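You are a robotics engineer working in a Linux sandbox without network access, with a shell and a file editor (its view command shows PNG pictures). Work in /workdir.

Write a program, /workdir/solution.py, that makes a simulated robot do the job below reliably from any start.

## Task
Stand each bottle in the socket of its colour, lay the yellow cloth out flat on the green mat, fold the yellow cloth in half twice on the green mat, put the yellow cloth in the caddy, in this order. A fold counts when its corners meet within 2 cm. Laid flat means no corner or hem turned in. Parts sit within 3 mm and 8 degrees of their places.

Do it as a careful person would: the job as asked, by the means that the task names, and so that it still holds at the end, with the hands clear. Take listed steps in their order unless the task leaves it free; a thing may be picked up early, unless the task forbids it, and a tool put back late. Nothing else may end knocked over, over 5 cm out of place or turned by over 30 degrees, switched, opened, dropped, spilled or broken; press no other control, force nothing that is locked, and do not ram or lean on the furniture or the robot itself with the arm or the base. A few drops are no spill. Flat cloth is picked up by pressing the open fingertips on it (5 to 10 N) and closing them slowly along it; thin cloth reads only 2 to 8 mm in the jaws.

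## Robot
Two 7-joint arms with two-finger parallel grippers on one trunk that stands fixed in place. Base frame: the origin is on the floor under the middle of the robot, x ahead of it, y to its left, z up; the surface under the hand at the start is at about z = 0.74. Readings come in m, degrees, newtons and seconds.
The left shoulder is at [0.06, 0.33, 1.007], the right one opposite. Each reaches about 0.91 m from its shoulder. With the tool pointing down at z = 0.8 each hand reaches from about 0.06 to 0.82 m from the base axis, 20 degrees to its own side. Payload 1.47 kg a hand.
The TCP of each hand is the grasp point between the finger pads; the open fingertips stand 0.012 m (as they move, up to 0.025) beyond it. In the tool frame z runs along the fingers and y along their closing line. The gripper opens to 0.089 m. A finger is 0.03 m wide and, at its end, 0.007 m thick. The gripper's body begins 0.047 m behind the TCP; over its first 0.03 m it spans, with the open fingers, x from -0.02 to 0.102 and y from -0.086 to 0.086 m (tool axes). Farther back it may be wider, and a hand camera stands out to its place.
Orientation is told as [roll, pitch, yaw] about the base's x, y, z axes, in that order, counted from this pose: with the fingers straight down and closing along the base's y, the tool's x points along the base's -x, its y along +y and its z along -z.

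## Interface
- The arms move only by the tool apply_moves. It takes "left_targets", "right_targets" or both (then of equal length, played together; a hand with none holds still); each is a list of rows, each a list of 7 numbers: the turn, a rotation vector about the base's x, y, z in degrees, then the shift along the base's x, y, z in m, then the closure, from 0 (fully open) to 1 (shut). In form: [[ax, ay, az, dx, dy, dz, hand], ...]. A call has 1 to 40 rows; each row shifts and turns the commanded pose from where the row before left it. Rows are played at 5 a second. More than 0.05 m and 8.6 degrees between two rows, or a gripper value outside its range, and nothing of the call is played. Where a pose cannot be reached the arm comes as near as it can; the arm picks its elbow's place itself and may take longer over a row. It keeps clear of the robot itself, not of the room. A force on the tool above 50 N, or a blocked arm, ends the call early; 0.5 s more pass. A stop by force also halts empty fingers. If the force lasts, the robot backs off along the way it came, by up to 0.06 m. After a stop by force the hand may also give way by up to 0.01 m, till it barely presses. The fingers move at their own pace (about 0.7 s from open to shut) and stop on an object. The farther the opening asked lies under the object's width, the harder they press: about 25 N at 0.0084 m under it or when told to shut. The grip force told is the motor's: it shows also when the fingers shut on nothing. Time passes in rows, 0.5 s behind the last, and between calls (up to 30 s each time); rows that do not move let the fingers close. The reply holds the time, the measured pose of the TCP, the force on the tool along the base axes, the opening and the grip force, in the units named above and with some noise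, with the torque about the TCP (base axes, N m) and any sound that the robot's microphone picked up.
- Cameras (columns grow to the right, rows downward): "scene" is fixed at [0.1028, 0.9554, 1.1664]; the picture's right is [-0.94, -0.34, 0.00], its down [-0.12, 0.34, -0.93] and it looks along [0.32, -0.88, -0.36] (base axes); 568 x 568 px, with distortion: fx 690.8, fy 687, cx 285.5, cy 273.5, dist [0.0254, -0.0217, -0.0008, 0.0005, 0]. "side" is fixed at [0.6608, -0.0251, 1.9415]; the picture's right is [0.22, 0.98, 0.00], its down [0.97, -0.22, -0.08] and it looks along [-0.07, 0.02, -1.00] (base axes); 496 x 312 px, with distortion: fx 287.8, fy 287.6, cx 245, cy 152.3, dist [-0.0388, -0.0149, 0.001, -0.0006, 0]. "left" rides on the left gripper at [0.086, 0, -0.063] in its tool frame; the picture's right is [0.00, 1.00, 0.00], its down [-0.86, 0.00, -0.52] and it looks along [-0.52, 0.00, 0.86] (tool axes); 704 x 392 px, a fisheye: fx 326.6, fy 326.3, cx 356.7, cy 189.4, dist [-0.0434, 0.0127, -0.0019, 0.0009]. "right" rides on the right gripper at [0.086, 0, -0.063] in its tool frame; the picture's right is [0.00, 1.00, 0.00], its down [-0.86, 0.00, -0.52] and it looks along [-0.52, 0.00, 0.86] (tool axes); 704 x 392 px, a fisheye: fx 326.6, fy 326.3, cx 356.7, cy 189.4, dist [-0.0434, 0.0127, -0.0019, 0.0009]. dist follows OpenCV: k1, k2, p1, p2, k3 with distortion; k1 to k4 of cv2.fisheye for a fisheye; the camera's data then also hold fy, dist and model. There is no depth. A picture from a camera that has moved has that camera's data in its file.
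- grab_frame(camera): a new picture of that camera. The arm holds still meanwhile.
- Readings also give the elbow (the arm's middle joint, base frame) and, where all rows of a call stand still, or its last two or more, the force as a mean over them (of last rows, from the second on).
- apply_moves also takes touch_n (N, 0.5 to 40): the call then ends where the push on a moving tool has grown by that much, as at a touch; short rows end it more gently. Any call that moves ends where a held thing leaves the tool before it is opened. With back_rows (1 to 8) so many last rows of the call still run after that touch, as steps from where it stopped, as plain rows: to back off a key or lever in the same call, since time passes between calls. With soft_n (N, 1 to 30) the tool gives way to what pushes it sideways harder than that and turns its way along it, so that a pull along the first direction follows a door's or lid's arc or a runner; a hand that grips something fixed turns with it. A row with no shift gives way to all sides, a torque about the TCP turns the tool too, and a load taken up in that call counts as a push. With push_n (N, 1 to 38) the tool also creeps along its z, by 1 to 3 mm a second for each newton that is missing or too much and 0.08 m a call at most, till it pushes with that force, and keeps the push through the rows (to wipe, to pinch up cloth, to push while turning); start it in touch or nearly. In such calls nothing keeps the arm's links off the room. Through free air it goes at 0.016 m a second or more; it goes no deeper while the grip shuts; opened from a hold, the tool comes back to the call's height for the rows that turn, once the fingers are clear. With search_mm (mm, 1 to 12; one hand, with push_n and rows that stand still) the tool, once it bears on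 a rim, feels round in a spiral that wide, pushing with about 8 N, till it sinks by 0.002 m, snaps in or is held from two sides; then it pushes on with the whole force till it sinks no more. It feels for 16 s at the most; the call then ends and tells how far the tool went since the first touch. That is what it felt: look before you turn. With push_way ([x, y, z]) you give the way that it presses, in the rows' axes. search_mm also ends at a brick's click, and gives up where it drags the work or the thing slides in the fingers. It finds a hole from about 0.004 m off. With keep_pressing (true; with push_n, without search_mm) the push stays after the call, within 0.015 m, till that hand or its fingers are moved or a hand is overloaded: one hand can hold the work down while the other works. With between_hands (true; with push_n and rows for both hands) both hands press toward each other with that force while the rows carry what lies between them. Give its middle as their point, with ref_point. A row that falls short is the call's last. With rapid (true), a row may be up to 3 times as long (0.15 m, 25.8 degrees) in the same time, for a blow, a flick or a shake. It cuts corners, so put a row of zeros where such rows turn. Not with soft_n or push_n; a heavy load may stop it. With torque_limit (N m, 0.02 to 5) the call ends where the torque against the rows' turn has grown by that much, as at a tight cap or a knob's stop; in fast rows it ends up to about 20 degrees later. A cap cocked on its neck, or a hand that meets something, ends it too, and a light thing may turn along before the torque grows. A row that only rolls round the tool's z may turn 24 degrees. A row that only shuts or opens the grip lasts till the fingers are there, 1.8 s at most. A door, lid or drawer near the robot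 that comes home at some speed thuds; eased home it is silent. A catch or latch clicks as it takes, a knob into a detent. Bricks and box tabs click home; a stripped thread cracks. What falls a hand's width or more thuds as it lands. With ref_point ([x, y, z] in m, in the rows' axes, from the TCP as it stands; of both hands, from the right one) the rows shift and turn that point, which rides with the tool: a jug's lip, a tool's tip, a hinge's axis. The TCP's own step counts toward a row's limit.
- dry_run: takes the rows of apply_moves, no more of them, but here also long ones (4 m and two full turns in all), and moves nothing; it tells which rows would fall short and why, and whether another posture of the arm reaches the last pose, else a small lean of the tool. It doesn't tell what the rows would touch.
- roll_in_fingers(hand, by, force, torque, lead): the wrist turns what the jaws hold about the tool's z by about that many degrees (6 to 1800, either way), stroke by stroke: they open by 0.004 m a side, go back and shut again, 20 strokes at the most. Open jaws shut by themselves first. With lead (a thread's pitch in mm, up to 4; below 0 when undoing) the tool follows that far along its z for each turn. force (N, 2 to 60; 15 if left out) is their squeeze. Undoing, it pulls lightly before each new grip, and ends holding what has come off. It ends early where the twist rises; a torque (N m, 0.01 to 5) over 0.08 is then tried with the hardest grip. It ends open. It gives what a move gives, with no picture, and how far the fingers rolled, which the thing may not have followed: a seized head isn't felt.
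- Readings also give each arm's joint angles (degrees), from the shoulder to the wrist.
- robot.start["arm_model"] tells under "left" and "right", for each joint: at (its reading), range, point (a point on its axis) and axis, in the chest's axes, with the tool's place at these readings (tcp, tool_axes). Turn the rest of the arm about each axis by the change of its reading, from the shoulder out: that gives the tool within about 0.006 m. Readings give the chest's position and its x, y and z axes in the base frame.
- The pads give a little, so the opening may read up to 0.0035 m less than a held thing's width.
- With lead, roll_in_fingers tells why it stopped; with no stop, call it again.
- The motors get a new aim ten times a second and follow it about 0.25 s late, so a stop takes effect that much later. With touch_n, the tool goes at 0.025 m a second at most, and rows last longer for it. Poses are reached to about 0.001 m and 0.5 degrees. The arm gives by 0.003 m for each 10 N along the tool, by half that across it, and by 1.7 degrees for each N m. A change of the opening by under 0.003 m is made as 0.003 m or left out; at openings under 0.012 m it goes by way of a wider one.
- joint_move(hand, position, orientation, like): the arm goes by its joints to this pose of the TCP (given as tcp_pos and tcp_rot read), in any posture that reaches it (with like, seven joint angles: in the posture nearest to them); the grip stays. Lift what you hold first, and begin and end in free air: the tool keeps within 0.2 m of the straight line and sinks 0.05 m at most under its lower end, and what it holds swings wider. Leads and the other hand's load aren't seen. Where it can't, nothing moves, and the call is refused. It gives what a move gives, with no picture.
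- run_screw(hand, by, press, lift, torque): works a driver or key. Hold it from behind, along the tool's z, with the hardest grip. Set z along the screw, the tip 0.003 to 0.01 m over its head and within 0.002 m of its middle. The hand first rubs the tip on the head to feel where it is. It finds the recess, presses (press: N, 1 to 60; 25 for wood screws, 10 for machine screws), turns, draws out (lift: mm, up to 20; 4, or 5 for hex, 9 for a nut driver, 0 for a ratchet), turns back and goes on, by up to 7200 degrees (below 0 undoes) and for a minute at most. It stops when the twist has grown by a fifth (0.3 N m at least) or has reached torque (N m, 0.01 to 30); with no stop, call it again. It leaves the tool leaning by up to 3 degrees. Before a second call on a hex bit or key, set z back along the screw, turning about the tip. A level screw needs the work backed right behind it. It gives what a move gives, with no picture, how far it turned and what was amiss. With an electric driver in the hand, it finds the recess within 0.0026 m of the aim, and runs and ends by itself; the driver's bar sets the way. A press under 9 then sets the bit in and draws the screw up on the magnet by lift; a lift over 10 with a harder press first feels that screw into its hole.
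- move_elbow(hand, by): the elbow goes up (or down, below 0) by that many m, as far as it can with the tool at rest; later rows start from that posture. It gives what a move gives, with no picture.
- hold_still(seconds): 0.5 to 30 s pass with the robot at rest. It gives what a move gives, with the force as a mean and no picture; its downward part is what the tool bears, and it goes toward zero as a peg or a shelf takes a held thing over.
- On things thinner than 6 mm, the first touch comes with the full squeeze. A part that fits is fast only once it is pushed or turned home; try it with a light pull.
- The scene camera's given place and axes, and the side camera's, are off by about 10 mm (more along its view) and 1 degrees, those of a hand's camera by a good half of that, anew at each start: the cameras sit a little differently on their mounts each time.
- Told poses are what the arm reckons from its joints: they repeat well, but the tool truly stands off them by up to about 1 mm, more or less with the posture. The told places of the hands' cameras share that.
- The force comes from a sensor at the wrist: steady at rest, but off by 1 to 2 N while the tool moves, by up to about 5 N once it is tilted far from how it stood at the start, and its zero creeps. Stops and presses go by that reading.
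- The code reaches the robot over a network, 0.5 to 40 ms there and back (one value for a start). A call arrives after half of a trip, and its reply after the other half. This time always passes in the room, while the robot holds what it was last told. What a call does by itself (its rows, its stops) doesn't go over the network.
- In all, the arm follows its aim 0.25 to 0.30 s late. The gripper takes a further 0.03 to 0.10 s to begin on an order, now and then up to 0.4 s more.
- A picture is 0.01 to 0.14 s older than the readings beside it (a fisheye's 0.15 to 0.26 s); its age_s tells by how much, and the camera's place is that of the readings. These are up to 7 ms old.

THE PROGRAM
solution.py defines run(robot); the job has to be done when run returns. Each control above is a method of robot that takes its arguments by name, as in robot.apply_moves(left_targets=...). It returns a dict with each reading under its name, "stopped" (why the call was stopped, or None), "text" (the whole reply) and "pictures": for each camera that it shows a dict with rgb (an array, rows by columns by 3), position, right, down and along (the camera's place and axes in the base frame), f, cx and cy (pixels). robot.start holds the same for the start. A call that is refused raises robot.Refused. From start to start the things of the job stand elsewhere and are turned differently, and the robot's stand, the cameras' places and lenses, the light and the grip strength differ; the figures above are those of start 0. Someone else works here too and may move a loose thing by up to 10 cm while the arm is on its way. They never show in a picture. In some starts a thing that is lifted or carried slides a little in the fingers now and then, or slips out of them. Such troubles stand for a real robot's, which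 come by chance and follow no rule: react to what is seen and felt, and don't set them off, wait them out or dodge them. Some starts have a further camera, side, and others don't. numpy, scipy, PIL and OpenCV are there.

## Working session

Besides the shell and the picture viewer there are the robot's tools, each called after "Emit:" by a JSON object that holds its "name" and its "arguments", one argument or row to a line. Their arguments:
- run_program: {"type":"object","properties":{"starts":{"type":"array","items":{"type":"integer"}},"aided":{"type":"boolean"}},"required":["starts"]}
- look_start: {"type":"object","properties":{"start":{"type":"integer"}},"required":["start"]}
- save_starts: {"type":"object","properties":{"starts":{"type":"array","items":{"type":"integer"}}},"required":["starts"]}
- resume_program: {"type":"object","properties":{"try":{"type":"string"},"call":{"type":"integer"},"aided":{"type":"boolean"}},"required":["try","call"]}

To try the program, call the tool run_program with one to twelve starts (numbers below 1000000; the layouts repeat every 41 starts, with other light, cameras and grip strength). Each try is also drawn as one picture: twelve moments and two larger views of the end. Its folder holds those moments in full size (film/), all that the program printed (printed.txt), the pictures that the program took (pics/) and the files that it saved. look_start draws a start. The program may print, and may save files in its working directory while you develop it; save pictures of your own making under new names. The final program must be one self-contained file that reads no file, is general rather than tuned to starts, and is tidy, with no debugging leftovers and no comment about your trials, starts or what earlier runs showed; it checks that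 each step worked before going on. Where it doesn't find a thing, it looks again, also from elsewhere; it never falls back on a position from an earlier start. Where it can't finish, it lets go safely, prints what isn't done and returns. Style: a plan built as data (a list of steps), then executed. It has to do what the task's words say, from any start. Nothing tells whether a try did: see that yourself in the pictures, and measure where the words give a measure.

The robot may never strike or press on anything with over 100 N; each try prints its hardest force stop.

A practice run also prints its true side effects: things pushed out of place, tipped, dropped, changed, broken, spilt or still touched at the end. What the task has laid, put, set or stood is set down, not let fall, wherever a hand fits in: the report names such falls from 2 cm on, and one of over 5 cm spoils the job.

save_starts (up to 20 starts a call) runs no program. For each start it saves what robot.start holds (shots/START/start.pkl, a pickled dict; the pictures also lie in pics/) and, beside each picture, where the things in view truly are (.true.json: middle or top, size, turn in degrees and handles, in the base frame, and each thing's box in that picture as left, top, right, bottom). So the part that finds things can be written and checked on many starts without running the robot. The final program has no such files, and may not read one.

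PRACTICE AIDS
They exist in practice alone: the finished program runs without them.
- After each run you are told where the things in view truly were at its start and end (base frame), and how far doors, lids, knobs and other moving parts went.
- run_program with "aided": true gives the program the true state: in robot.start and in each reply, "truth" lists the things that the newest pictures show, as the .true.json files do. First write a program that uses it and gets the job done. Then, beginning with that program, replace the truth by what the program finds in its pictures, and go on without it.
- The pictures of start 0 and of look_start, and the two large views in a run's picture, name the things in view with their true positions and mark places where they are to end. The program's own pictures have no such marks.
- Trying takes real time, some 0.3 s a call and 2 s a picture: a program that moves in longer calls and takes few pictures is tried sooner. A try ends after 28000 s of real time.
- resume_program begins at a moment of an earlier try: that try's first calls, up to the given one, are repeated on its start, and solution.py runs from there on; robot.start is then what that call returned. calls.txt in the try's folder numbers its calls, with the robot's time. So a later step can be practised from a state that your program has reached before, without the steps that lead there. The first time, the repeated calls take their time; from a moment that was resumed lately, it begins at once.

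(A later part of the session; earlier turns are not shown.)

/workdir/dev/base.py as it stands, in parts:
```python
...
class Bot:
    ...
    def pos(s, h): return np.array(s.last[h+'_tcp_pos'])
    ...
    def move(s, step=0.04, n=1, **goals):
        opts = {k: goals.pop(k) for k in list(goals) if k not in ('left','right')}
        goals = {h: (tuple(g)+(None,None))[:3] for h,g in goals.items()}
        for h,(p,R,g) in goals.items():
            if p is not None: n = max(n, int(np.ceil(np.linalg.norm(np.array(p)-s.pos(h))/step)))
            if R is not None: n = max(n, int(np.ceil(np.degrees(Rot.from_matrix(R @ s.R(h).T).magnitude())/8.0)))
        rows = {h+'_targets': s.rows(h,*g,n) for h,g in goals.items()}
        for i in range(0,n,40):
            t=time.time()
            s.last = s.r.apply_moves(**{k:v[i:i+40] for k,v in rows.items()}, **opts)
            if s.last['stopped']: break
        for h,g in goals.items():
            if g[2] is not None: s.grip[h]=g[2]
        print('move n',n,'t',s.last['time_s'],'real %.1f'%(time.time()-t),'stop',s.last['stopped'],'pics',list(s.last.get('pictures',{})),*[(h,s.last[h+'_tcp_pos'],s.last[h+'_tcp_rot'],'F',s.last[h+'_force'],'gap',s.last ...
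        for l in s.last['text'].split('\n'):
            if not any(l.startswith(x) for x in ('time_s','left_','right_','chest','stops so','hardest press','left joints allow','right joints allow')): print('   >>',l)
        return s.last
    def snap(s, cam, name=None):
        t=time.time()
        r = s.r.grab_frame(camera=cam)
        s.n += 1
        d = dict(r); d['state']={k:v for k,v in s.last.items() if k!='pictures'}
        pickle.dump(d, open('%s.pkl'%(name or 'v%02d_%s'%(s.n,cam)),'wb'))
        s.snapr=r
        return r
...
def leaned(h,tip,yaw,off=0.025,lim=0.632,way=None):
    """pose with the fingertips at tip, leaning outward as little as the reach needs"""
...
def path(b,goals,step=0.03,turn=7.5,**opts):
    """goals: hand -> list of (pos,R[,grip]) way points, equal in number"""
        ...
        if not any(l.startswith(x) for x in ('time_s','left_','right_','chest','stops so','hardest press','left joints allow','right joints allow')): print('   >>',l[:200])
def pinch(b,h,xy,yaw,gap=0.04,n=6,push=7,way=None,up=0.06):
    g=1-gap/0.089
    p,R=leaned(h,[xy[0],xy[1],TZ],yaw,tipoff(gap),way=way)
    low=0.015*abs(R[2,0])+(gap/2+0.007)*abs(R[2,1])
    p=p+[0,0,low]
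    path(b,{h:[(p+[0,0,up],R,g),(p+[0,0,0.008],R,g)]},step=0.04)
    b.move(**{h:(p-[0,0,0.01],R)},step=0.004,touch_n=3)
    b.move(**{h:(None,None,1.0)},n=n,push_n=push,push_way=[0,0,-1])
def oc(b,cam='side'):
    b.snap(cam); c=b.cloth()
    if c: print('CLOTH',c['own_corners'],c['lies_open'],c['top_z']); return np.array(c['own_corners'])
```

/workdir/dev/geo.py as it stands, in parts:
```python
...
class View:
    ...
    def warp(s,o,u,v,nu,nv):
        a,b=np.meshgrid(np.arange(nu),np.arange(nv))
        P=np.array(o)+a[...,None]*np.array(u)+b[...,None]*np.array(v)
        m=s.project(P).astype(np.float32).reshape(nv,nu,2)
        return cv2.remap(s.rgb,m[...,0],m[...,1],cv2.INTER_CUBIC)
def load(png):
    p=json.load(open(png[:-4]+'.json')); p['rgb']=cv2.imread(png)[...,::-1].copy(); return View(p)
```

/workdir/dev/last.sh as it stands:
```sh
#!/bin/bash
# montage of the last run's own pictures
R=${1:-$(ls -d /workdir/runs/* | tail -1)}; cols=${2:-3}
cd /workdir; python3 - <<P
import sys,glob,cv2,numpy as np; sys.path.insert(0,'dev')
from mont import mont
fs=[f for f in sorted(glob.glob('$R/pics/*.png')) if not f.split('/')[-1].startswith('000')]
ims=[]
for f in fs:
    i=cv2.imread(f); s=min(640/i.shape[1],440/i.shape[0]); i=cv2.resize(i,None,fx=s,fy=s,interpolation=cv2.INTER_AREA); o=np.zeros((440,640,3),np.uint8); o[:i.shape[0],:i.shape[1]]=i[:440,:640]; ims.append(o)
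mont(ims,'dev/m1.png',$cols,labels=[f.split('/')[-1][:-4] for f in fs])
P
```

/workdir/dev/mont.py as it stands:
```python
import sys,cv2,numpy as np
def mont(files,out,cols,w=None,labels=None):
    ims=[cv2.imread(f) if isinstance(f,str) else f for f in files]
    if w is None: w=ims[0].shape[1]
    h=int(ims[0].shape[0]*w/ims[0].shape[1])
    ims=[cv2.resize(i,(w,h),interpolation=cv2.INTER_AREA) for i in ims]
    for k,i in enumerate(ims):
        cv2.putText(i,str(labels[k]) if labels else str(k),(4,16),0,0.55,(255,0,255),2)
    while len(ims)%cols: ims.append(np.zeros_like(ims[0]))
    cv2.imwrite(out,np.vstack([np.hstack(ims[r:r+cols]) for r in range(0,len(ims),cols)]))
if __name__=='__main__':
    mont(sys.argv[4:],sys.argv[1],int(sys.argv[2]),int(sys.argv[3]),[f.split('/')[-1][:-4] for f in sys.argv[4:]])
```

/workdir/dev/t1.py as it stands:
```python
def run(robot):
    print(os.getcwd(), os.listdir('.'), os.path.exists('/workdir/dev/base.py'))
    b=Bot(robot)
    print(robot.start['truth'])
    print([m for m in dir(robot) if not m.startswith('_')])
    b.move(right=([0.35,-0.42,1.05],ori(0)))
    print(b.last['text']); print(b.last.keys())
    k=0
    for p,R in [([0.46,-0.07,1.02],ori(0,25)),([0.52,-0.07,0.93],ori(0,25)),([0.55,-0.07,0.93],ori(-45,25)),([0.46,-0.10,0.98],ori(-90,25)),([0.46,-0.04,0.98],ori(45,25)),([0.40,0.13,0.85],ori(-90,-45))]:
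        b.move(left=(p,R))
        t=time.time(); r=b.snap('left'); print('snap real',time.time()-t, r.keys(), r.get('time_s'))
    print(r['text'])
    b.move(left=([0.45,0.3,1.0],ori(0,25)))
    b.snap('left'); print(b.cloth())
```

View /workdir/dev/m1.png

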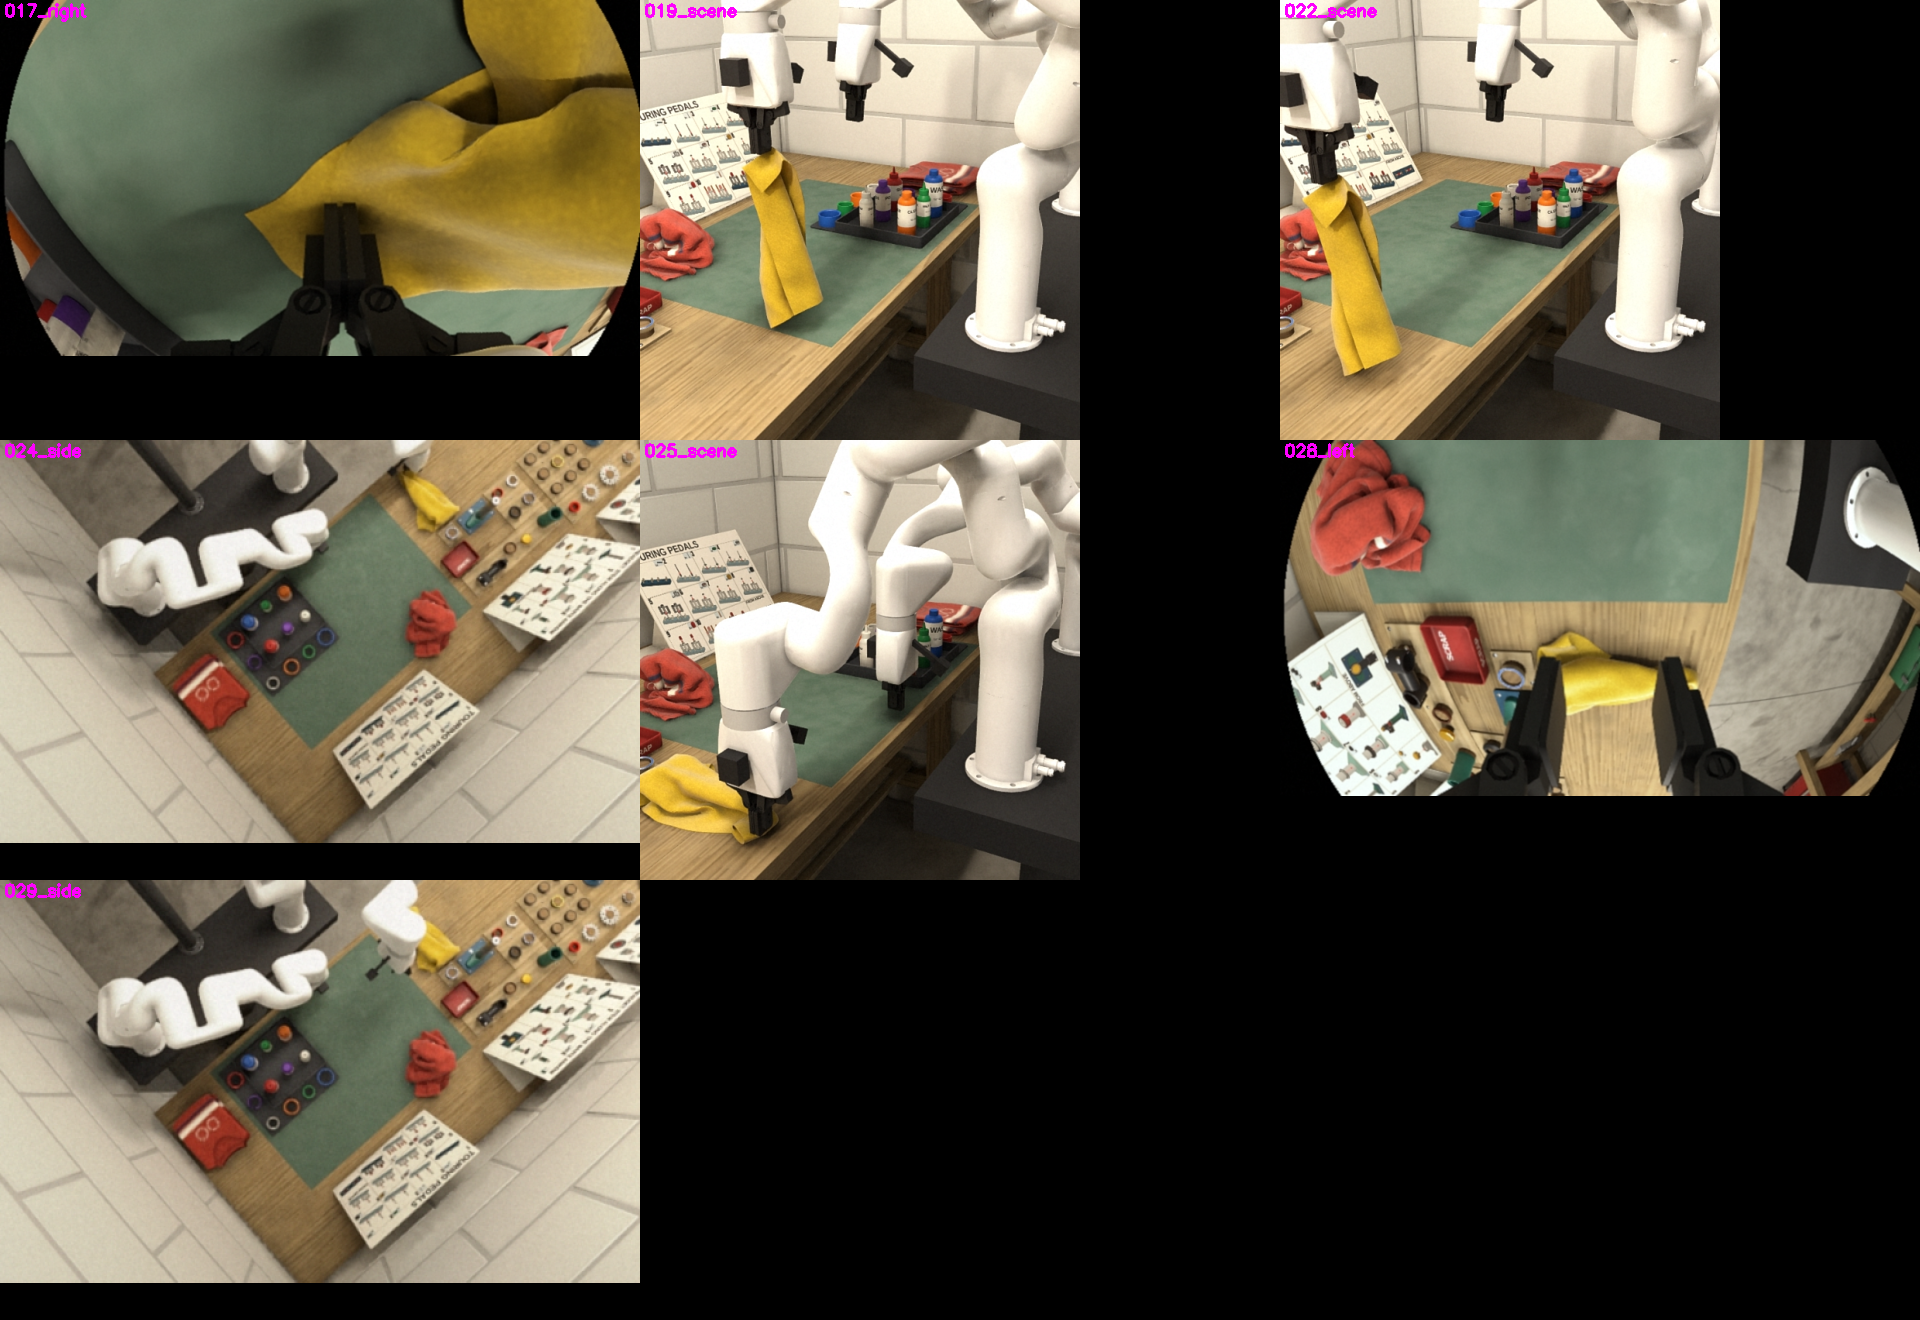

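```bash
cd /workdir; python3 - <<'E'
s=open('dev/base.py').read()
import re
a=s.index("        print('move n'"); b=s.index("        return s.last\n    def snap")
s=s[:a]+"        s.report(n,t,goals)\n"+s[b:]
s=s.replace("    def snap(s","""    def report(s,n,t,hands):
        L=s.last
        x=[l[:90] for l in L['text'].split('\\n') if not any(l.startswith(x) for x in ('time_s','left_','right_','chest','stops so','hardest press','left joints allow','right joints allow')) and 'as was asked' not in l]
        print('n%d t%.1f r%.0f'%(n,L['time_s'],time.time()-t),*['%s%s F%s g%.1f/%.0f'%(h[0],np.round(L[h+'_tcp_pos'],4).tolist(),L[h+'_force'],L[h+'_finger_gap']*1000,L[h+'_finger_force']) for h in hands],'TOUCH' if 'as was asked' in L['text'] else '',*x)
    def snap(s""")
a=s.index("    s=b\n"); b=s.index("def pinch")
s=s[:a]+"    b.report(N,t,goals)\n"+s[b:]
s=s.replace("    b.move(**{h:(None,None,1.0)},n=n,push_n=push,push_way=[0,0,-1])","    b.move(**{h:(None,None,None)},n=2,push_n=push,push_way=[0,0,-1])\n    b.move(**{h:(None,None,1.0)},n=n,push_n=push,push_way=[0,0,-1])")
open('dev/base.py','w').write(s)
E
cat > dev/t5.py <<'E'
def run(robot):
    b=Bot(robot)
    b.grip['left']=1.0
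    C=np.array([0.42,0.22])
    pinch(b,'right',C[:2]+[0.006,0.016],-20,0.045,n=10)
    b.snap('right')
    if b.last['right_finger_gap']<0.0003: return
    path(b,{'right':[leaned('right',[0.40,0.22,1.05],0)],'left':[leaned('left',[0.40,0.5,1.05],90)]})
    oc(b,'scene')
    b.move(left=leaned('left',[0.40,0.66,1.05],90),step=0.005,touch_n=3)
    oc(b,'scene')
    d=b.pos('left')[1]-0.22-0.005
    path(b,{'right':[leaned('right',[0.53,0.22,1.03],0),leaned('right',[0.33,0.22,0.78],0),leaned('right',[0.31,0.22,0.755],0)],'left':[leaned('left',[0.53,0.22+d,1.03],90),leaned('left',[0.33,0.22+d,0.78],90),leaned('left',[0.31,0.22+d,0.755],90)]})
    oc(b,'side')
    b.move(left=(None,None,0.6),n=2)
    path(b,{'left':[leaned('left',[0.33,0.22+d,0.9],90),leaned('left',[0.45,0.44,0.98],90)]},step=0.045)
    oc(b,'left'); oc(b,'side')
E
cat dev/base.py dev/t5.py > solution.py; sed -i 's/min(640\/i.shape\[1\],440\/i.shape\[0\])/min(520\/i.shape[1],300\/i.shape[0])/; s/(440,640,3)/(300,520,3)/; s/i\[:440,:640\]/i[:300,:520]/' dev/last.sh
```

```text
(no output)
```

Emit:
{"name": "resume_program", "arguments": {
  "try": "runs/007_start1",
  "call": 8,
  "aided": true
}}

```text
start 1: the program ran to its end; ended at 45 s after 15 calls; force stops 0; side effects: care cloth is still touched; picture: runs/009_start1/film.png
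truly, at the start (base frame, m): bike wash bottle middle [0.368, -0.117, 0.803], turned -110.0 degrees; wet lube bottle middle [0.36, -0.039, 0.799], turned -97.0 degrees; chain cleaner bottle middle [0.37, 0.035, 0.798], turned -84.0 degrees; dry lube bottle middle [0.472, 0.037, 0.799], turned -70.0 degrees; frame polish bottle middle [0.465, -0.035, 0.794], turned -70.0 degrees; tyre sealant bottle middle [0.474, -0.115, 0.801], turned -70.0 degrees; yellow cloth middle [0.503, 0.299, 0.76], its own corners [[0.525, 0.154, 0.741], [0.514, 0.3, 0.741], [0.388, 0.401, 0.741], [0.598, 0.312, 0.741]], 30% lying open; green mat top [0.56, 0.125, 0.74], turned -90.0 degrees; caddy top [0.425, -0.041, 0.744], turned -90.0 degrees; folded red jersey middle [0.455, -0.375, 0.771], turned -89.0 degrees; care caddy middle [0.46, -0.075, 0.755], turned -90.0 degrees; folded red jersey middle [0.465, -0.37, 0.75], turned -91.0 degrees
truly, at the end (base frame, m): bike wash bottle middle [0.368, -0.117, 0.803], turned -110.0 degrees; wet lube bottle middle [0.36, -0.039, 0.799], turned -97.0 degrees; chain cleaner bottle middle [0.37, 0.035, 0.798], turned -84.0 degrees; dry lube bottle middle [0.472, 0.037, 0.799], turned -70.0 degrees; frame polish bottle middle [0.465, -0.035, 0.794], turned -70.0 degrees; tyre sealant bottle middle [0.474, -0.115, 0.801], turned -70.0 degrees; yellow cloth middle [0.35, 0.407, 0.746], its own corners [[0.313, 0.218, 0.754], [0.444, 0.407, 0.743], [0.288, 0.622, 0.741], [0.461, 0.423, 0.741]], 46% lying open; green mat top [0.56, 0.125, 0.74], turned -90.0 degrees; caddy top [0.425, -0.041, 0.744], turned -90.0 degrees; new bearing middle [0.588, 0.613, 0.762], turned -90.0 degrees; care caddy middle [0.46, -0.075, 0.755], turned -90.0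 degrees; scrap tin middle [0.675, 0.575, 0.754], turned -90.0 degrees; red junior jersey middle [0.773, 0.35, 0.772], its own corners (two of the hem, then the upper outer ends) [[0.694, 0.345, 0.741], [0.766, 0.354, 0.741], [0.822, 0.251, 0.741], [0.718, 0.426, 0.741]], the middle of its top edge [0.857, 0.327, 0.745], 21% lying open; short black stem middle [0.78, 0.623, 0.778], turned 0.0 degrees
n6 t21.6 r3 r[0.4261, 0.2363, 0.7717] F[-0.5, 0.3, 0.2] g45.1/0 
n5 t22.8 r2 r[0.4263, 0.2366, 0.7669] F[-0.6, -0.2, 0.4] g45.5/0 TOUCH
n2 t23.7 r2 r[0.4267, 0.2376, 0.7661] F[-0.8, -0.2, 5.0] g45.5/0 
n10 t28.3 r8 r[0.4269, 0.239, 0.7675] F[-0.1, 1.4, 7.2] g2.0/27 
n11 t31.1 r14 r[0.3982, 0.2153, 1.0681] F[-1.1, 0.7, -0.5] g2.0/28 l[0.4002, 0.5002, 1.0746] F[-0.1, 0.1, -0.3] g0.9/20 
CLOTH [[0.403, 0.216, 1.042], [0.36, 0.346, 0.843], [0.395, 0.513, 0.99], [0.382, 0.381, 0.8]] 0.25 1.057
n32 t36.8 r23 l[0.4006, 0.6171, 1.075] F[0.0, -2.6, -0.3] g0.9/20 TOUCH
CLOTH [[0.403, 0.217, 1.043], [0.401, 0.418, 0.886], [0.4, 0.625, 0.985], [0.398, 0.437, 0.852]] 0.15 1.057
n18 t41.0 r20 r[0.3091, 0.22, 0.7807] F[-0.4, 2.4, -0.1] g2.0/28 l[0.3085, 0.6131, 0.7801] F[0.3, -1.8, 0.2] g1.1/20 
CLOTH [[0.312, 0.219, 0.754], [0.442, 0.415, 0.741], [0.331, 0.646, 0.751], [0.455, 0.431, 0.741]] 0.45 0.768
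n2 t42.4 r3 l[0.3088, 0.6131, 0.7802] F[0.3, 0.1, -0.1] g35.2/0 
n9 t44.7 r5 l[0.451, 0.4397, 1.005] F[0.0, -0.2, -0.4] g35.2/0 
CLOTH [[0.313, 0.218, 0.754], [0.444, 0.407, 0.742], [0.288, 0.622, 0.741], [0.461, 0.423, 0.741]] 0.46 0.768
CLOTH [[0.313, 0.218, 0.754], [0.444, 0.407, 0.743], [0.288, 0.622, 0.741], [0.461, 0.423, 0.741]] 0.46 0.768
```

```bash
cd /workdir; dev/last.sh
```

```text
(no output)
```

View /workdir/dev/m1.png

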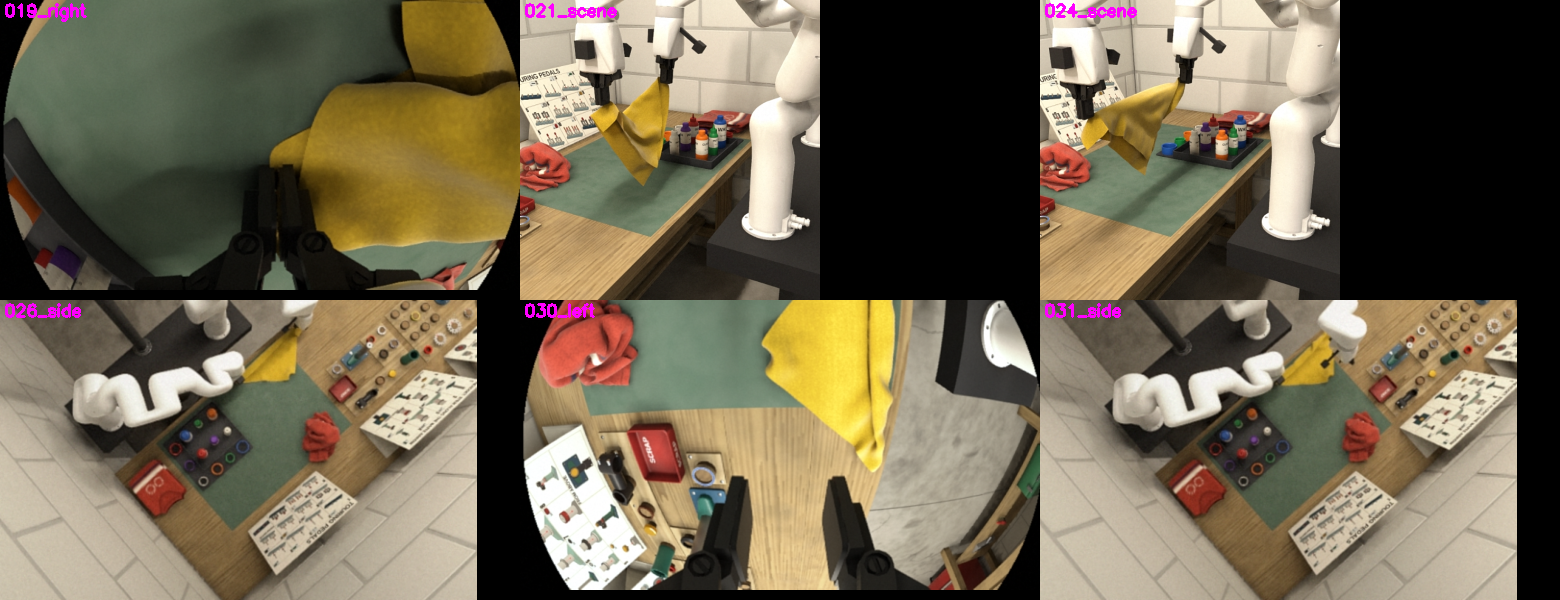

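```bash
cd /workdir; cat > dev/top.py <<'E'
import sys; sys.path.insert(0,'/workdir/dev')
from geo import *; from mont import mont
def top(png,x0=0.22,x1=0.72,y0=0.1,y1=0.7,res=0.001,z=0.741,grid=True):
    v=load(png); im=v.warp([x0,y0,z],[0,res,0],[res,0,0],int((y1-y0)/res),int((x1-x0)/res))[...,::-1].copy()
    if grid:
        for x in np.arange(np.ceil(x0*10)/10,x1,0.1):
            for y in np.arange(np.ceil(y0*10)/10,y1,0.1):
                p=(int((y-y0)/res),int((x-x0)/res)); cv2.drawMarker(im,p,(255,0,0),0,7); cv2.putText(im,'%.1f,%.1f'%(x,y),p,0,0.3,(255,255,255))
    return im
if __name__=='__main__':
    mont([top(f) for f in sys.argv[2:]],'/workdir/dev/m2.png',int(sys.argv[1]),labels=[f.split('/')[-1][:-4] for f in sys.argv[2:]])
E
python3 dev/top.py 1 runs/009_start1/pics/030_left.png; cat runs/009_start1/calls.txt | tr '\n' ';'
```

```text
1 3.4 s apply_moves;2 4.7 s apply_moves;3 8.3 s apply_moves;4 12.2 s apply_moves;5 12.2 s grab_frame;6 16.6 s apply_moves;7 16.6 s grab_frame;8 19.6 s apply_moves;9 21.6 s apply_moves;10 22.8 s apply_moves;11 23.7 s apply_moves;12 28.3 s apply_moves;13 28.3 s grab_frame;14 31.1 s apply_moves;15 31.1 s grab_frame;16 36.8 s apply_moves;17 36.8 s grab_frame;18 41.0 s apply_moves;19 41.0 s grab_frame;20 42.4 s apply_moves;21 44.7 s apply_moves;22 44.8 s grab_frame;23 44.8 s grab_frame;
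```

View /workdir/dev/m2.png

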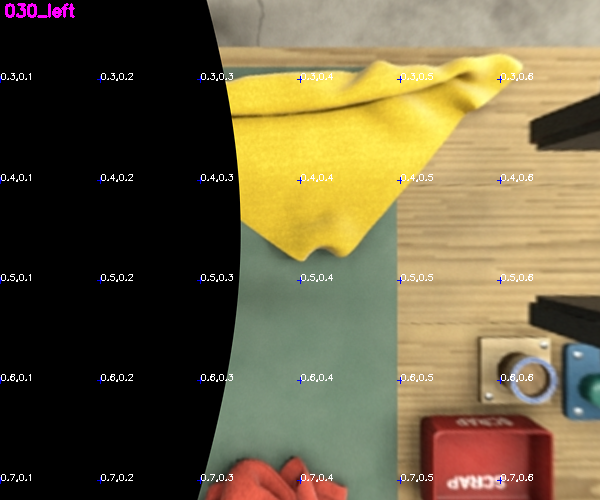

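```bash
cd /workdir; cat > dev/t6.py <<'E'
def run(robot):
    b=Bot(robot)
    b.grip['left']=1.0; b.grip['right']=1.0
    d=0.375
    def both(pts,**k):
        path(b,{'right':[leaned('right',[x,0.22,z],0) for x,z in pts],'left':[leaned('left',[x,0.22+d,z],90) for x,z in pts]},**k)
    both([(0.58,0.99)],step=0.04)
    oc(b,'scene')
    both([(0.58,0.95),(0.48,0.91)],step=0.04)
    oc(b,'scene')
    both([(0.30,0.755)],step=0.04)
    oc(b,'side')
    both([(0.24,0.755)],step=0.04)
    oc(b,'side')
E
cat dev/base.py dev/t6.py > solution.py
```

```text
(no output)
```

Emit:
{"name": "resume_program", "arguments": {
  "try": "runs/009_start1",
  "call": 17,
  "aided": true
}}

```text
start 1: the program ran to its end; ended at 44 s after 8 calls; force stops 0; side effects: care cloth is still touched; picture: runs/010_start1/film.png
truly, at the start (base frame, m): bike wash bottle middle [0.368, -0.117, 0.803], turned -110.0 degrees; wet lube bottle middle [0.36, -0.039, 0.799], turned -97.0 degrees; chain cleaner bottle middle [0.37, 0.035, 0.798], turned -84.0 degrees; dry lube bottle middle [0.472, 0.037, 0.799], turned -70.0 degrees; frame polish bottle middle [0.465, -0.035, 0.794], turned -70.0 degrees; tyre sealant bottle middle [0.474, -0.115, 0.801], turned -70.0 degrees; yellow cloth middle [0.503, 0.299, 0.76], its own corners [[0.525, 0.154, 0.741], [0.514, 0.3, 0.741], [0.388, 0.401, 0.741], [0.598, 0.312, 0.741]], 30% lying open; green mat top [0.56, 0.125, 0.74], turned -90.0 degrees; caddy top [0.425, -0.041, 0.744], turned -90.0 degrees; folded red jersey middle [0.455, -0.375, 0.771], turned -89.0 degrees; care caddy middle [0.46, -0.075, 0.755], turned -90.0 degrees; folded red jersey middle [0.465, -0.37, 0.75], turned -91.0 degrees
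truly, at the end (base frame, m): bike wash bottle middle [0.368, -0.117, 0.803], turned -110.0 degrees; wet lube bottle middle [0.36, -0.039, 0.799], turned -97.0 degrees; chain cleaner bottle middle [0.37, 0.035, 0.798], turned -84.0 degrees; dry lube bottle middle [0.472, 0.037, 0.799], turned -70.0 degrees; frame polish bottle middle [0.465, -0.035, 0.794], turned -70.0 degrees; tyre sealant bottle middle [0.474, -0.115, 0.801], turned -70.0 degrees; yellow cloth middle [0.302, 0.414, 0.744], its own corners [[0.245, 0.218, 0.754], [0.416, 0.404, 0.741], [0.283, 0.614, 0.747], [0.457, 0.425, 0.741]], 48% lying open; green mat top [0.56, 0.125, 0.74], turned -90.0 degrees; caddy top [0.425, -0.041, 0.744], turned -90.0 degrees; new bearing middle [0.588, 0.613, 0.762], turned -90.0 degrees; care caddy middle [0.46, -0.075, 0.755], turned -90.0 degrees; red steerer sleeve middle [0.59, 0.83, 0.765], turned -90.0 degrees; scrap tin middle [0.675, 0.575, 0.754], turned -90.0 degrees
n5 t38.7 r4 r[0.5746, 0.2133, 1.0142] F[-0.6, 1.1, 0.3] g2.0/28 l[0.5797, 0.5954, 1.0149] F[0.1, -0.9, -0.3] g1.1/20 
CLOTH [[0.583, 0.219, 0.99], [0.56, 0.397, 0.815], [0.586, 0.606, 0.926], [0.546, 0.417, 0.784]] 0.16 1.007
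n5 t40.6 r3 r[0.4787, 0.2195, 0.9347] F[-0.9, 1.0, 0.1] g2.0/28 l[0.4803, 0.5954, 0.935] F[-0.1, -1.0, -0.5] g1.1/21 
CLOTH [[0.482, 0.219, 0.908], [0.491, 0.402, 0.741], [0.48, 0.613, 0.849], [0.543, 0.424, 0.741]] 0.17 0.923
n6 t42.7 r4 r[0.3006, 0.2196, 0.7791] F[-0.2, 0.5, 0.2] g2.0/28 l[0.2994, 0.5954, 0.7808] F[0.2, -0.6, -0.1] g1.1/21 
CLOTH [[0.304, 0.219, 0.753], [0.474, 0.404, 0.741], [0.34, 0.621, 0.745], [0.516, 0.426, 0.741]] 0.48 0.767
n2 t43.7 r2 r[0.2409, 0.2195, 0.7804] F[-0.2, 0.4, -0.1] g2.0/28 l[0.2399, 0.5937, 0.7793] F[0.3, -0.6, -0.5] g1.1/21 
CLOTH [[0.245, 0.219, 0.754], [0.416, 0.404, 0.741], [0.283, 0.614, 0.747], [0.457, 0.425, 0.741]] 0.48 0.768
```

```bash
cd /workdir; dev/last.sh
```

```text
(no output)
```

View /workdir/dev/m1.png

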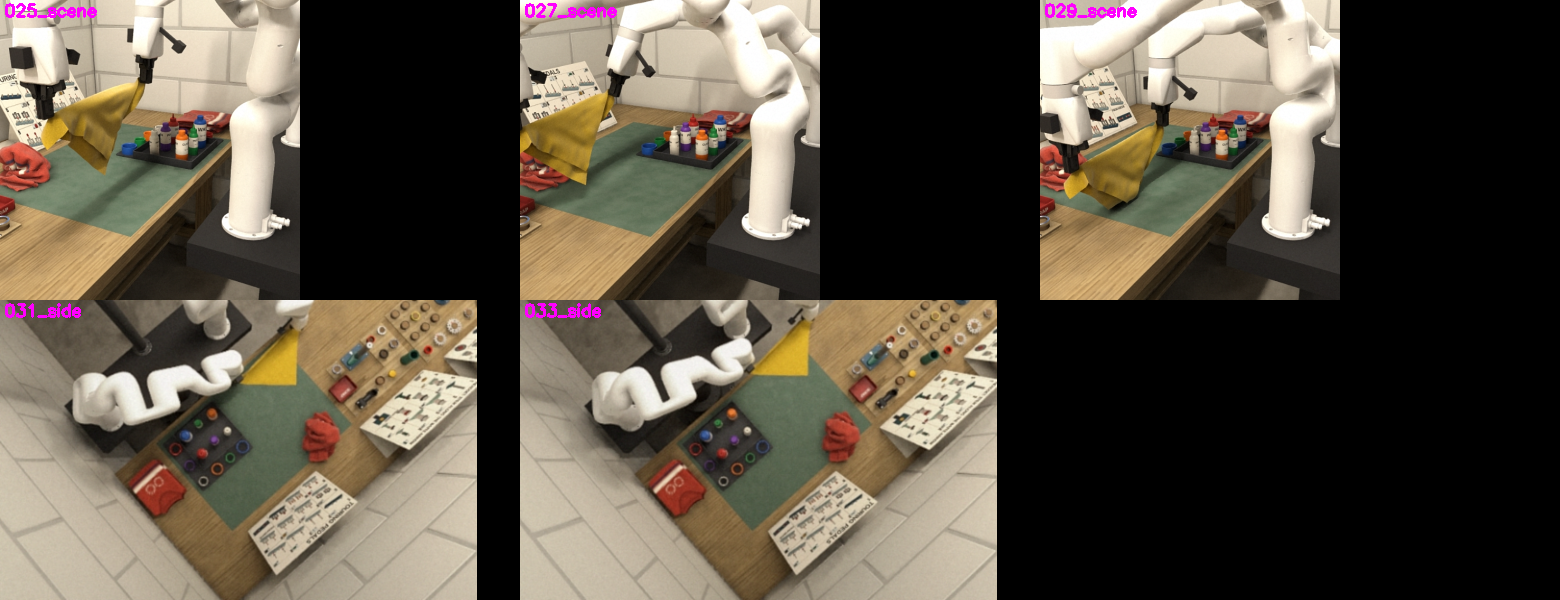

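```bash
cd /workdir; cat runs/010_start1/calls.txt | tail -9 | tr '\n' ';'; cat > dev/t7.py <<'E'
def run(robot):
    b=Bot(robot)
    b.grip['left']=1.0; b.grip['right']=1.0
    b.move(left=(None,None,0.6),n=2)
    path(b,{'left':[leaned('left',[0.31,0.6,0.83],90),leaned('left',[0.48,0.43,0.83],90)]},step=0.045)
    b.snap('left')
    pinch(b,'left',[0.504,0.426],90,0.03,n=8)
    b.snap('left')
    d=0.24; y=0.2
    def both(pts,**k):
        path(b,{'right':[leaned('right',[x,y,z],-45) for x,z in pts],'left':[leaned('left',[x,y+d,z],45) for x,z in pts]},**k)
    both([(0.45,0.9),(0.5,1.1)],step=0.04)
    b.move(left=leaned('left',[0.5,0.52,1.1],45),step=0.005,touch_n=2)
    oc(b,'scene')
    d=b.pos('left')[1]-y-0.005
    both([(0.64,1.05),(0.64,1.03),(0.55,0.99)],step=0.04)
    oc(b,'scene')
    both([(0.33,0.77),(0.31,0.748)],step=0.04)
    oc(b,'side'); b.snap('left'); b.snap('right')
    b.move(left=(None,None,0.65),right=(None,None,0.65),n=3)
    b.snap('left'); b.snap('right')
    path(b,{'right':[leaned('right',[0.31,y,0.82],-45),leaned('right',[0.31,y-0.1,0.95],-45)],'left':[leaned('left',[0.31,y+d,0.82],45),leaned('left',[0.42,0.4,1.03],45)]},step=0.045)
    oc(b,'left'); oc(b,'side')
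E
cat dev/base.py dev/t7.py > solution.py
```

```text
17 36.8 s grab_frame;18 38.7 s apply_moves;19 38.8 s grab_frame;20 40.6 s apply_moves;21 40.6 s grab_frame;22 42.7 s apply_moves;23 42.7 s grab_frame;24 43.7 s apply_moves;25 43.7 s grab_frame;
```

Emit:
{"name": "resume_program", "arguments": {
  "try": "runs/010_start1",
  "call": 23,
  "aided": true
}}

```text
start 1: the program ran to its end; ended at 74 s after 23 calls; force stops 0; side effects: none; picture: runs/011_start1/film.png
truly, at the start (base frame, m): bike wash bottle middle [0.368, -0.117, 0.803], turned -110.0 degrees; wet lube bottle middle [0.36, -0.039, 0.799], turned -97.0 degrees; chain cleaner bottle middle [0.37, 0.035, 0.798], turned -84.0 degrees; dry lube bottle middle [0.472, 0.037, 0.799], turned -70.0 degrees; frame polish bottle middle [0.465, -0.035, 0.794], turned -70.0 degrees; tyre sealant bottle middle [0.474, -0.115, 0.801], turned -70.0 degrees; yellow cloth middle [0.503, 0.299, 0.76], its own corners [[0.525, 0.154, 0.741], [0.514, 0.3, 0.741], [0.388, 0.401, 0.741], [0.598, 0.312, 0.741]], 30% lying open; green mat top [0.56, 0.125, 0.74], turned -90.0 degrees; caddy top [0.425, -0.041, 0.744], turned -90.0 degrees; folded red jersey middle [0.455, -0.375, 0.771], turned -89.0 degrees; care caddy middle [0.46, -0.075, 0.755], turned -90.0 degrees; folded red jersey middle [0.465, -0.37, 0.75], turned -91.0 degrees
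truly, at the end (base frame, m): bike wash bottle middle [0.368, -0.117, 0.803], turned -110.0 degrees; wet lube bottle middle [0.36, -0.039, 0.799], turned -97.0 degrees; chain cleaner bottle middle [0.37, 0.035, 0.798], turned -84.0 degrees; dry lube bottle middle [0.472, 0.037, 0.799], turned -70.0 degrees; frame polish bottle middle [0.465, -0.035, 0.794], turned -70.0 degrees; tyre sealant bottle middle [0.474, -0.115, 0.801], turned -70.0 degrees; yellow cloth middle [0.412, 0.312, 0.746], its own corners [[0.326, 0.177, 0.741], [0.476, 0.143, 0.743], [0.591, 0.435, 0.743], [0.291, 0.451, 0.75]], 70% lying open; green mat top [0.56, 0.125, 0.74], turned -90.0 degrees; caddy top [0.425, -0.041, 0.744], turned -90.0 degrees; care caddy middle [0.46, -0.075, 0.755], turned -90.0 degrees; new bearing middle [0.588, 0.613, 0.762], turned -90.0 degrees; scrap tin middle [0.675, 0.575, 0.754], turned -90.0 degrees
n2 t44.1 r2 l[0.2991, 0.5952, 0.7807] F[0.2, 0.1, -0.3] g35.2/0 
n8 t46.3 r4 l[0.481, 0.4297, 0.8552] F[0.4, 0.1, -0.1] g35.2/0 
n3 t47.5 r2 l[0.5029, 0.4262, 0.7725] F[0.2, 0.2, -0.1] g29.9/0 
n5 t48.8 r2 l[0.5037, 0.4266, 0.7668] F[-0.2, -0.1, 0.4] g29.9/0 TOUCH
n2 t49.7 r2 l[0.5042, 0.4266, 0.7664] F[-2.0, -0.1, 10.1] g30.8/1 
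n8 t57.3 r14 l[0.5042, 0.4265, 0.766] F[-0.9, 0.4, 6.2] g2.0/15 
n13 t60.6 r8 r[0.4955, 0.1947, 1.1242] F[-1.1, 0.3, 0.1] g1.5/28 l[0.4991, 0.4391, 1.1222] F[-0.2, 0.1, -0.3] g2.0/14 
n17 t63.3 r4 l[0.5001, 0.4801, 1.123] F[0.3, -1.3, -0.2] g2.0/14 TOUCH
CLOTH [[0.501, 0.199, 1.098], [0.578, 0.2, 0.887], [0.512, 0.444, 0.816], [0.495, 0.475, 1.098]] 0.12 1.111
n8 t66.3 r9 r[0.5464, 0.196, 1.0143] F[-0.4, 1.2, -0.2] g1.5/28 l[0.5507, 0.4743, 1.0157] F[0.0, -0.7, -0.2] g2.0/15 
CLOTH [[0.552, 0.198, 0.988], [0.61, 0.189, 0.768], [0.605, 0.44, 0.741], [0.546, 0.469, 0.991]] 0.15 1.002
n9 t68.7 r5 r[0.3103, 0.1995, 0.7736] F[-0.4, 1.7, 0.9] g1.5/28 l[0.3101, 0.4745, 0.7725] F[0.1, -1.6, 0.1] g2.0/14 
CLOTH [[0.312, 0.197, 0.747], [0.471, 0.146, 0.742], [0.592, 0.435, 0.743], [0.305, 0.469, 0.748]] 0.71 0.775
n3 t71.7 r5 l[0.3098, 0.476, 0.7727] F[0.0, -0.1, -0.4] g31.2/0 r[0.31, 0.1993, 0.7732] F[-0.4, 0.2, 0.1] g30.8/0 
n8 t73.9 r3 r[0.3102, 0.0998, 0.9749] F[-0.5, 0.1, 0.0] g30.8/0 l[0.4199, 0.3991, 1.0543] F[-0.2, -0.2, -0.5] g31.2/0 
CLOTH [[0.326, 0.177, 0.741], [0.476, 0.143, 0.743], [0.591, 0.435, 0.743], [0.291, 0.451, 0.75]] 0.7 0.776
CLOTH [[0.326, 0.177, 0.741], [0.476, 0.143, 0.743], [0.591, 0.435, 0.743], [0.291, 0.451, 0.75]] 0.7 0.776
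```

```bash
cd /workdir; dev/last.sh
```

```text
(no output)
```

View /workdir/dev/m1.png

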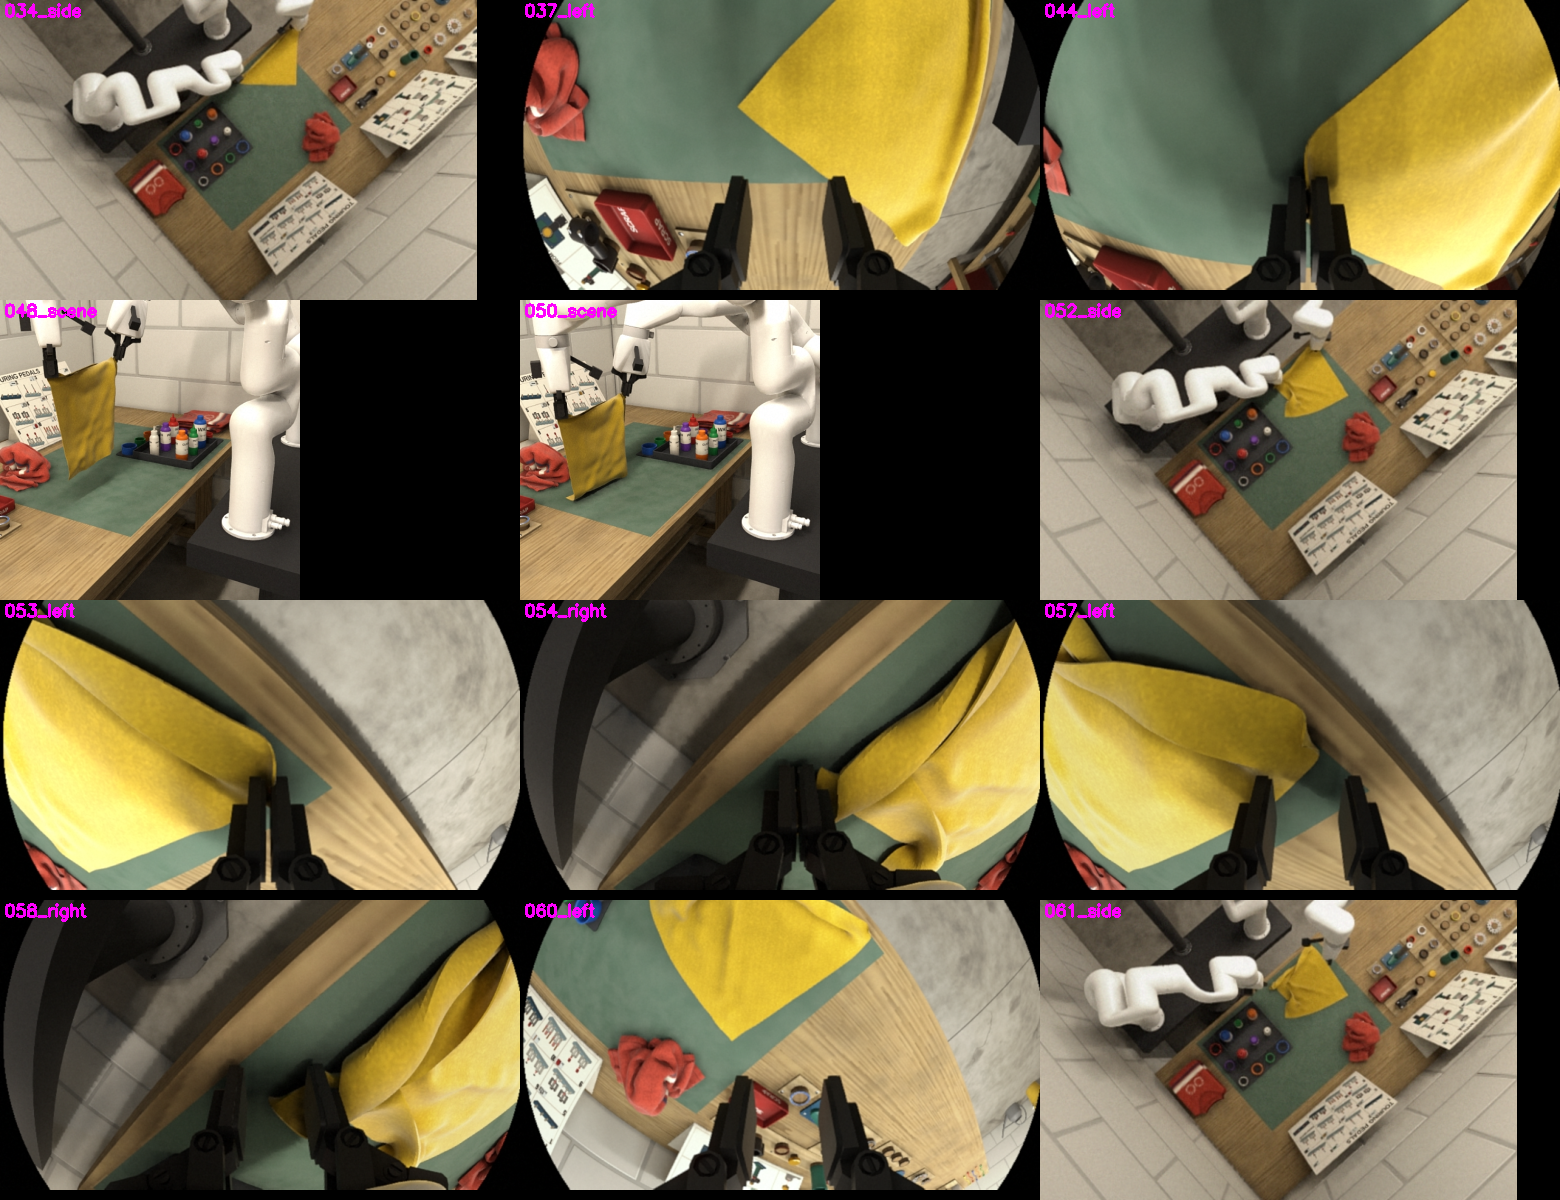

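```bash
cd /workdir; R=runs/011_start1; cat $R/calls.txt | tail -22 | tr '\n' ';'; python3 - <<E
import cv2,numpy as np
a=cv2.imread('$R/pics/048_scene.png')[:400,:330]; b=cv2.imread('$R/pics/050_scene.png')[60:460,:330]; c=cv2.imread('$R/pics/061_side.png')[30:150,220:340]
f=lambda i:cv2.resize(i,(int(i.shape[1]*640/i.shape[0]),640),interpolation=cv2.INTER_CUBIC)
cv2.imwrite('dev/m2.png',np.hstack([f(a),f(b),f(c)]))
E
```

```text
25 46.3 s apply_moves;26 46.3 s grab_frame;27 47.5 s apply_moves;28 48.8 s apply_moves;29 49.7 s apply_moves;30 57.3 s apply_moves;31 57.3 s grab_frame;32 60.6 s apply_moves;33 63.3 s apply_moves;34 63.3 s grab_frame;35 66.3 s apply_moves;36 66.3 s grab_frame;37 68.7 s apply_moves;38 68.7 s grab_frame;39 68.7 s grab_frame;40 68.7 s grab_frame;41 71.7 s apply_moves;42 71.7 s grab_frame;43 71.7 s grab_frame;44 73.9 s apply_moves;45 73.9 s grab_frame;46 73.9 s grab_frame;
```

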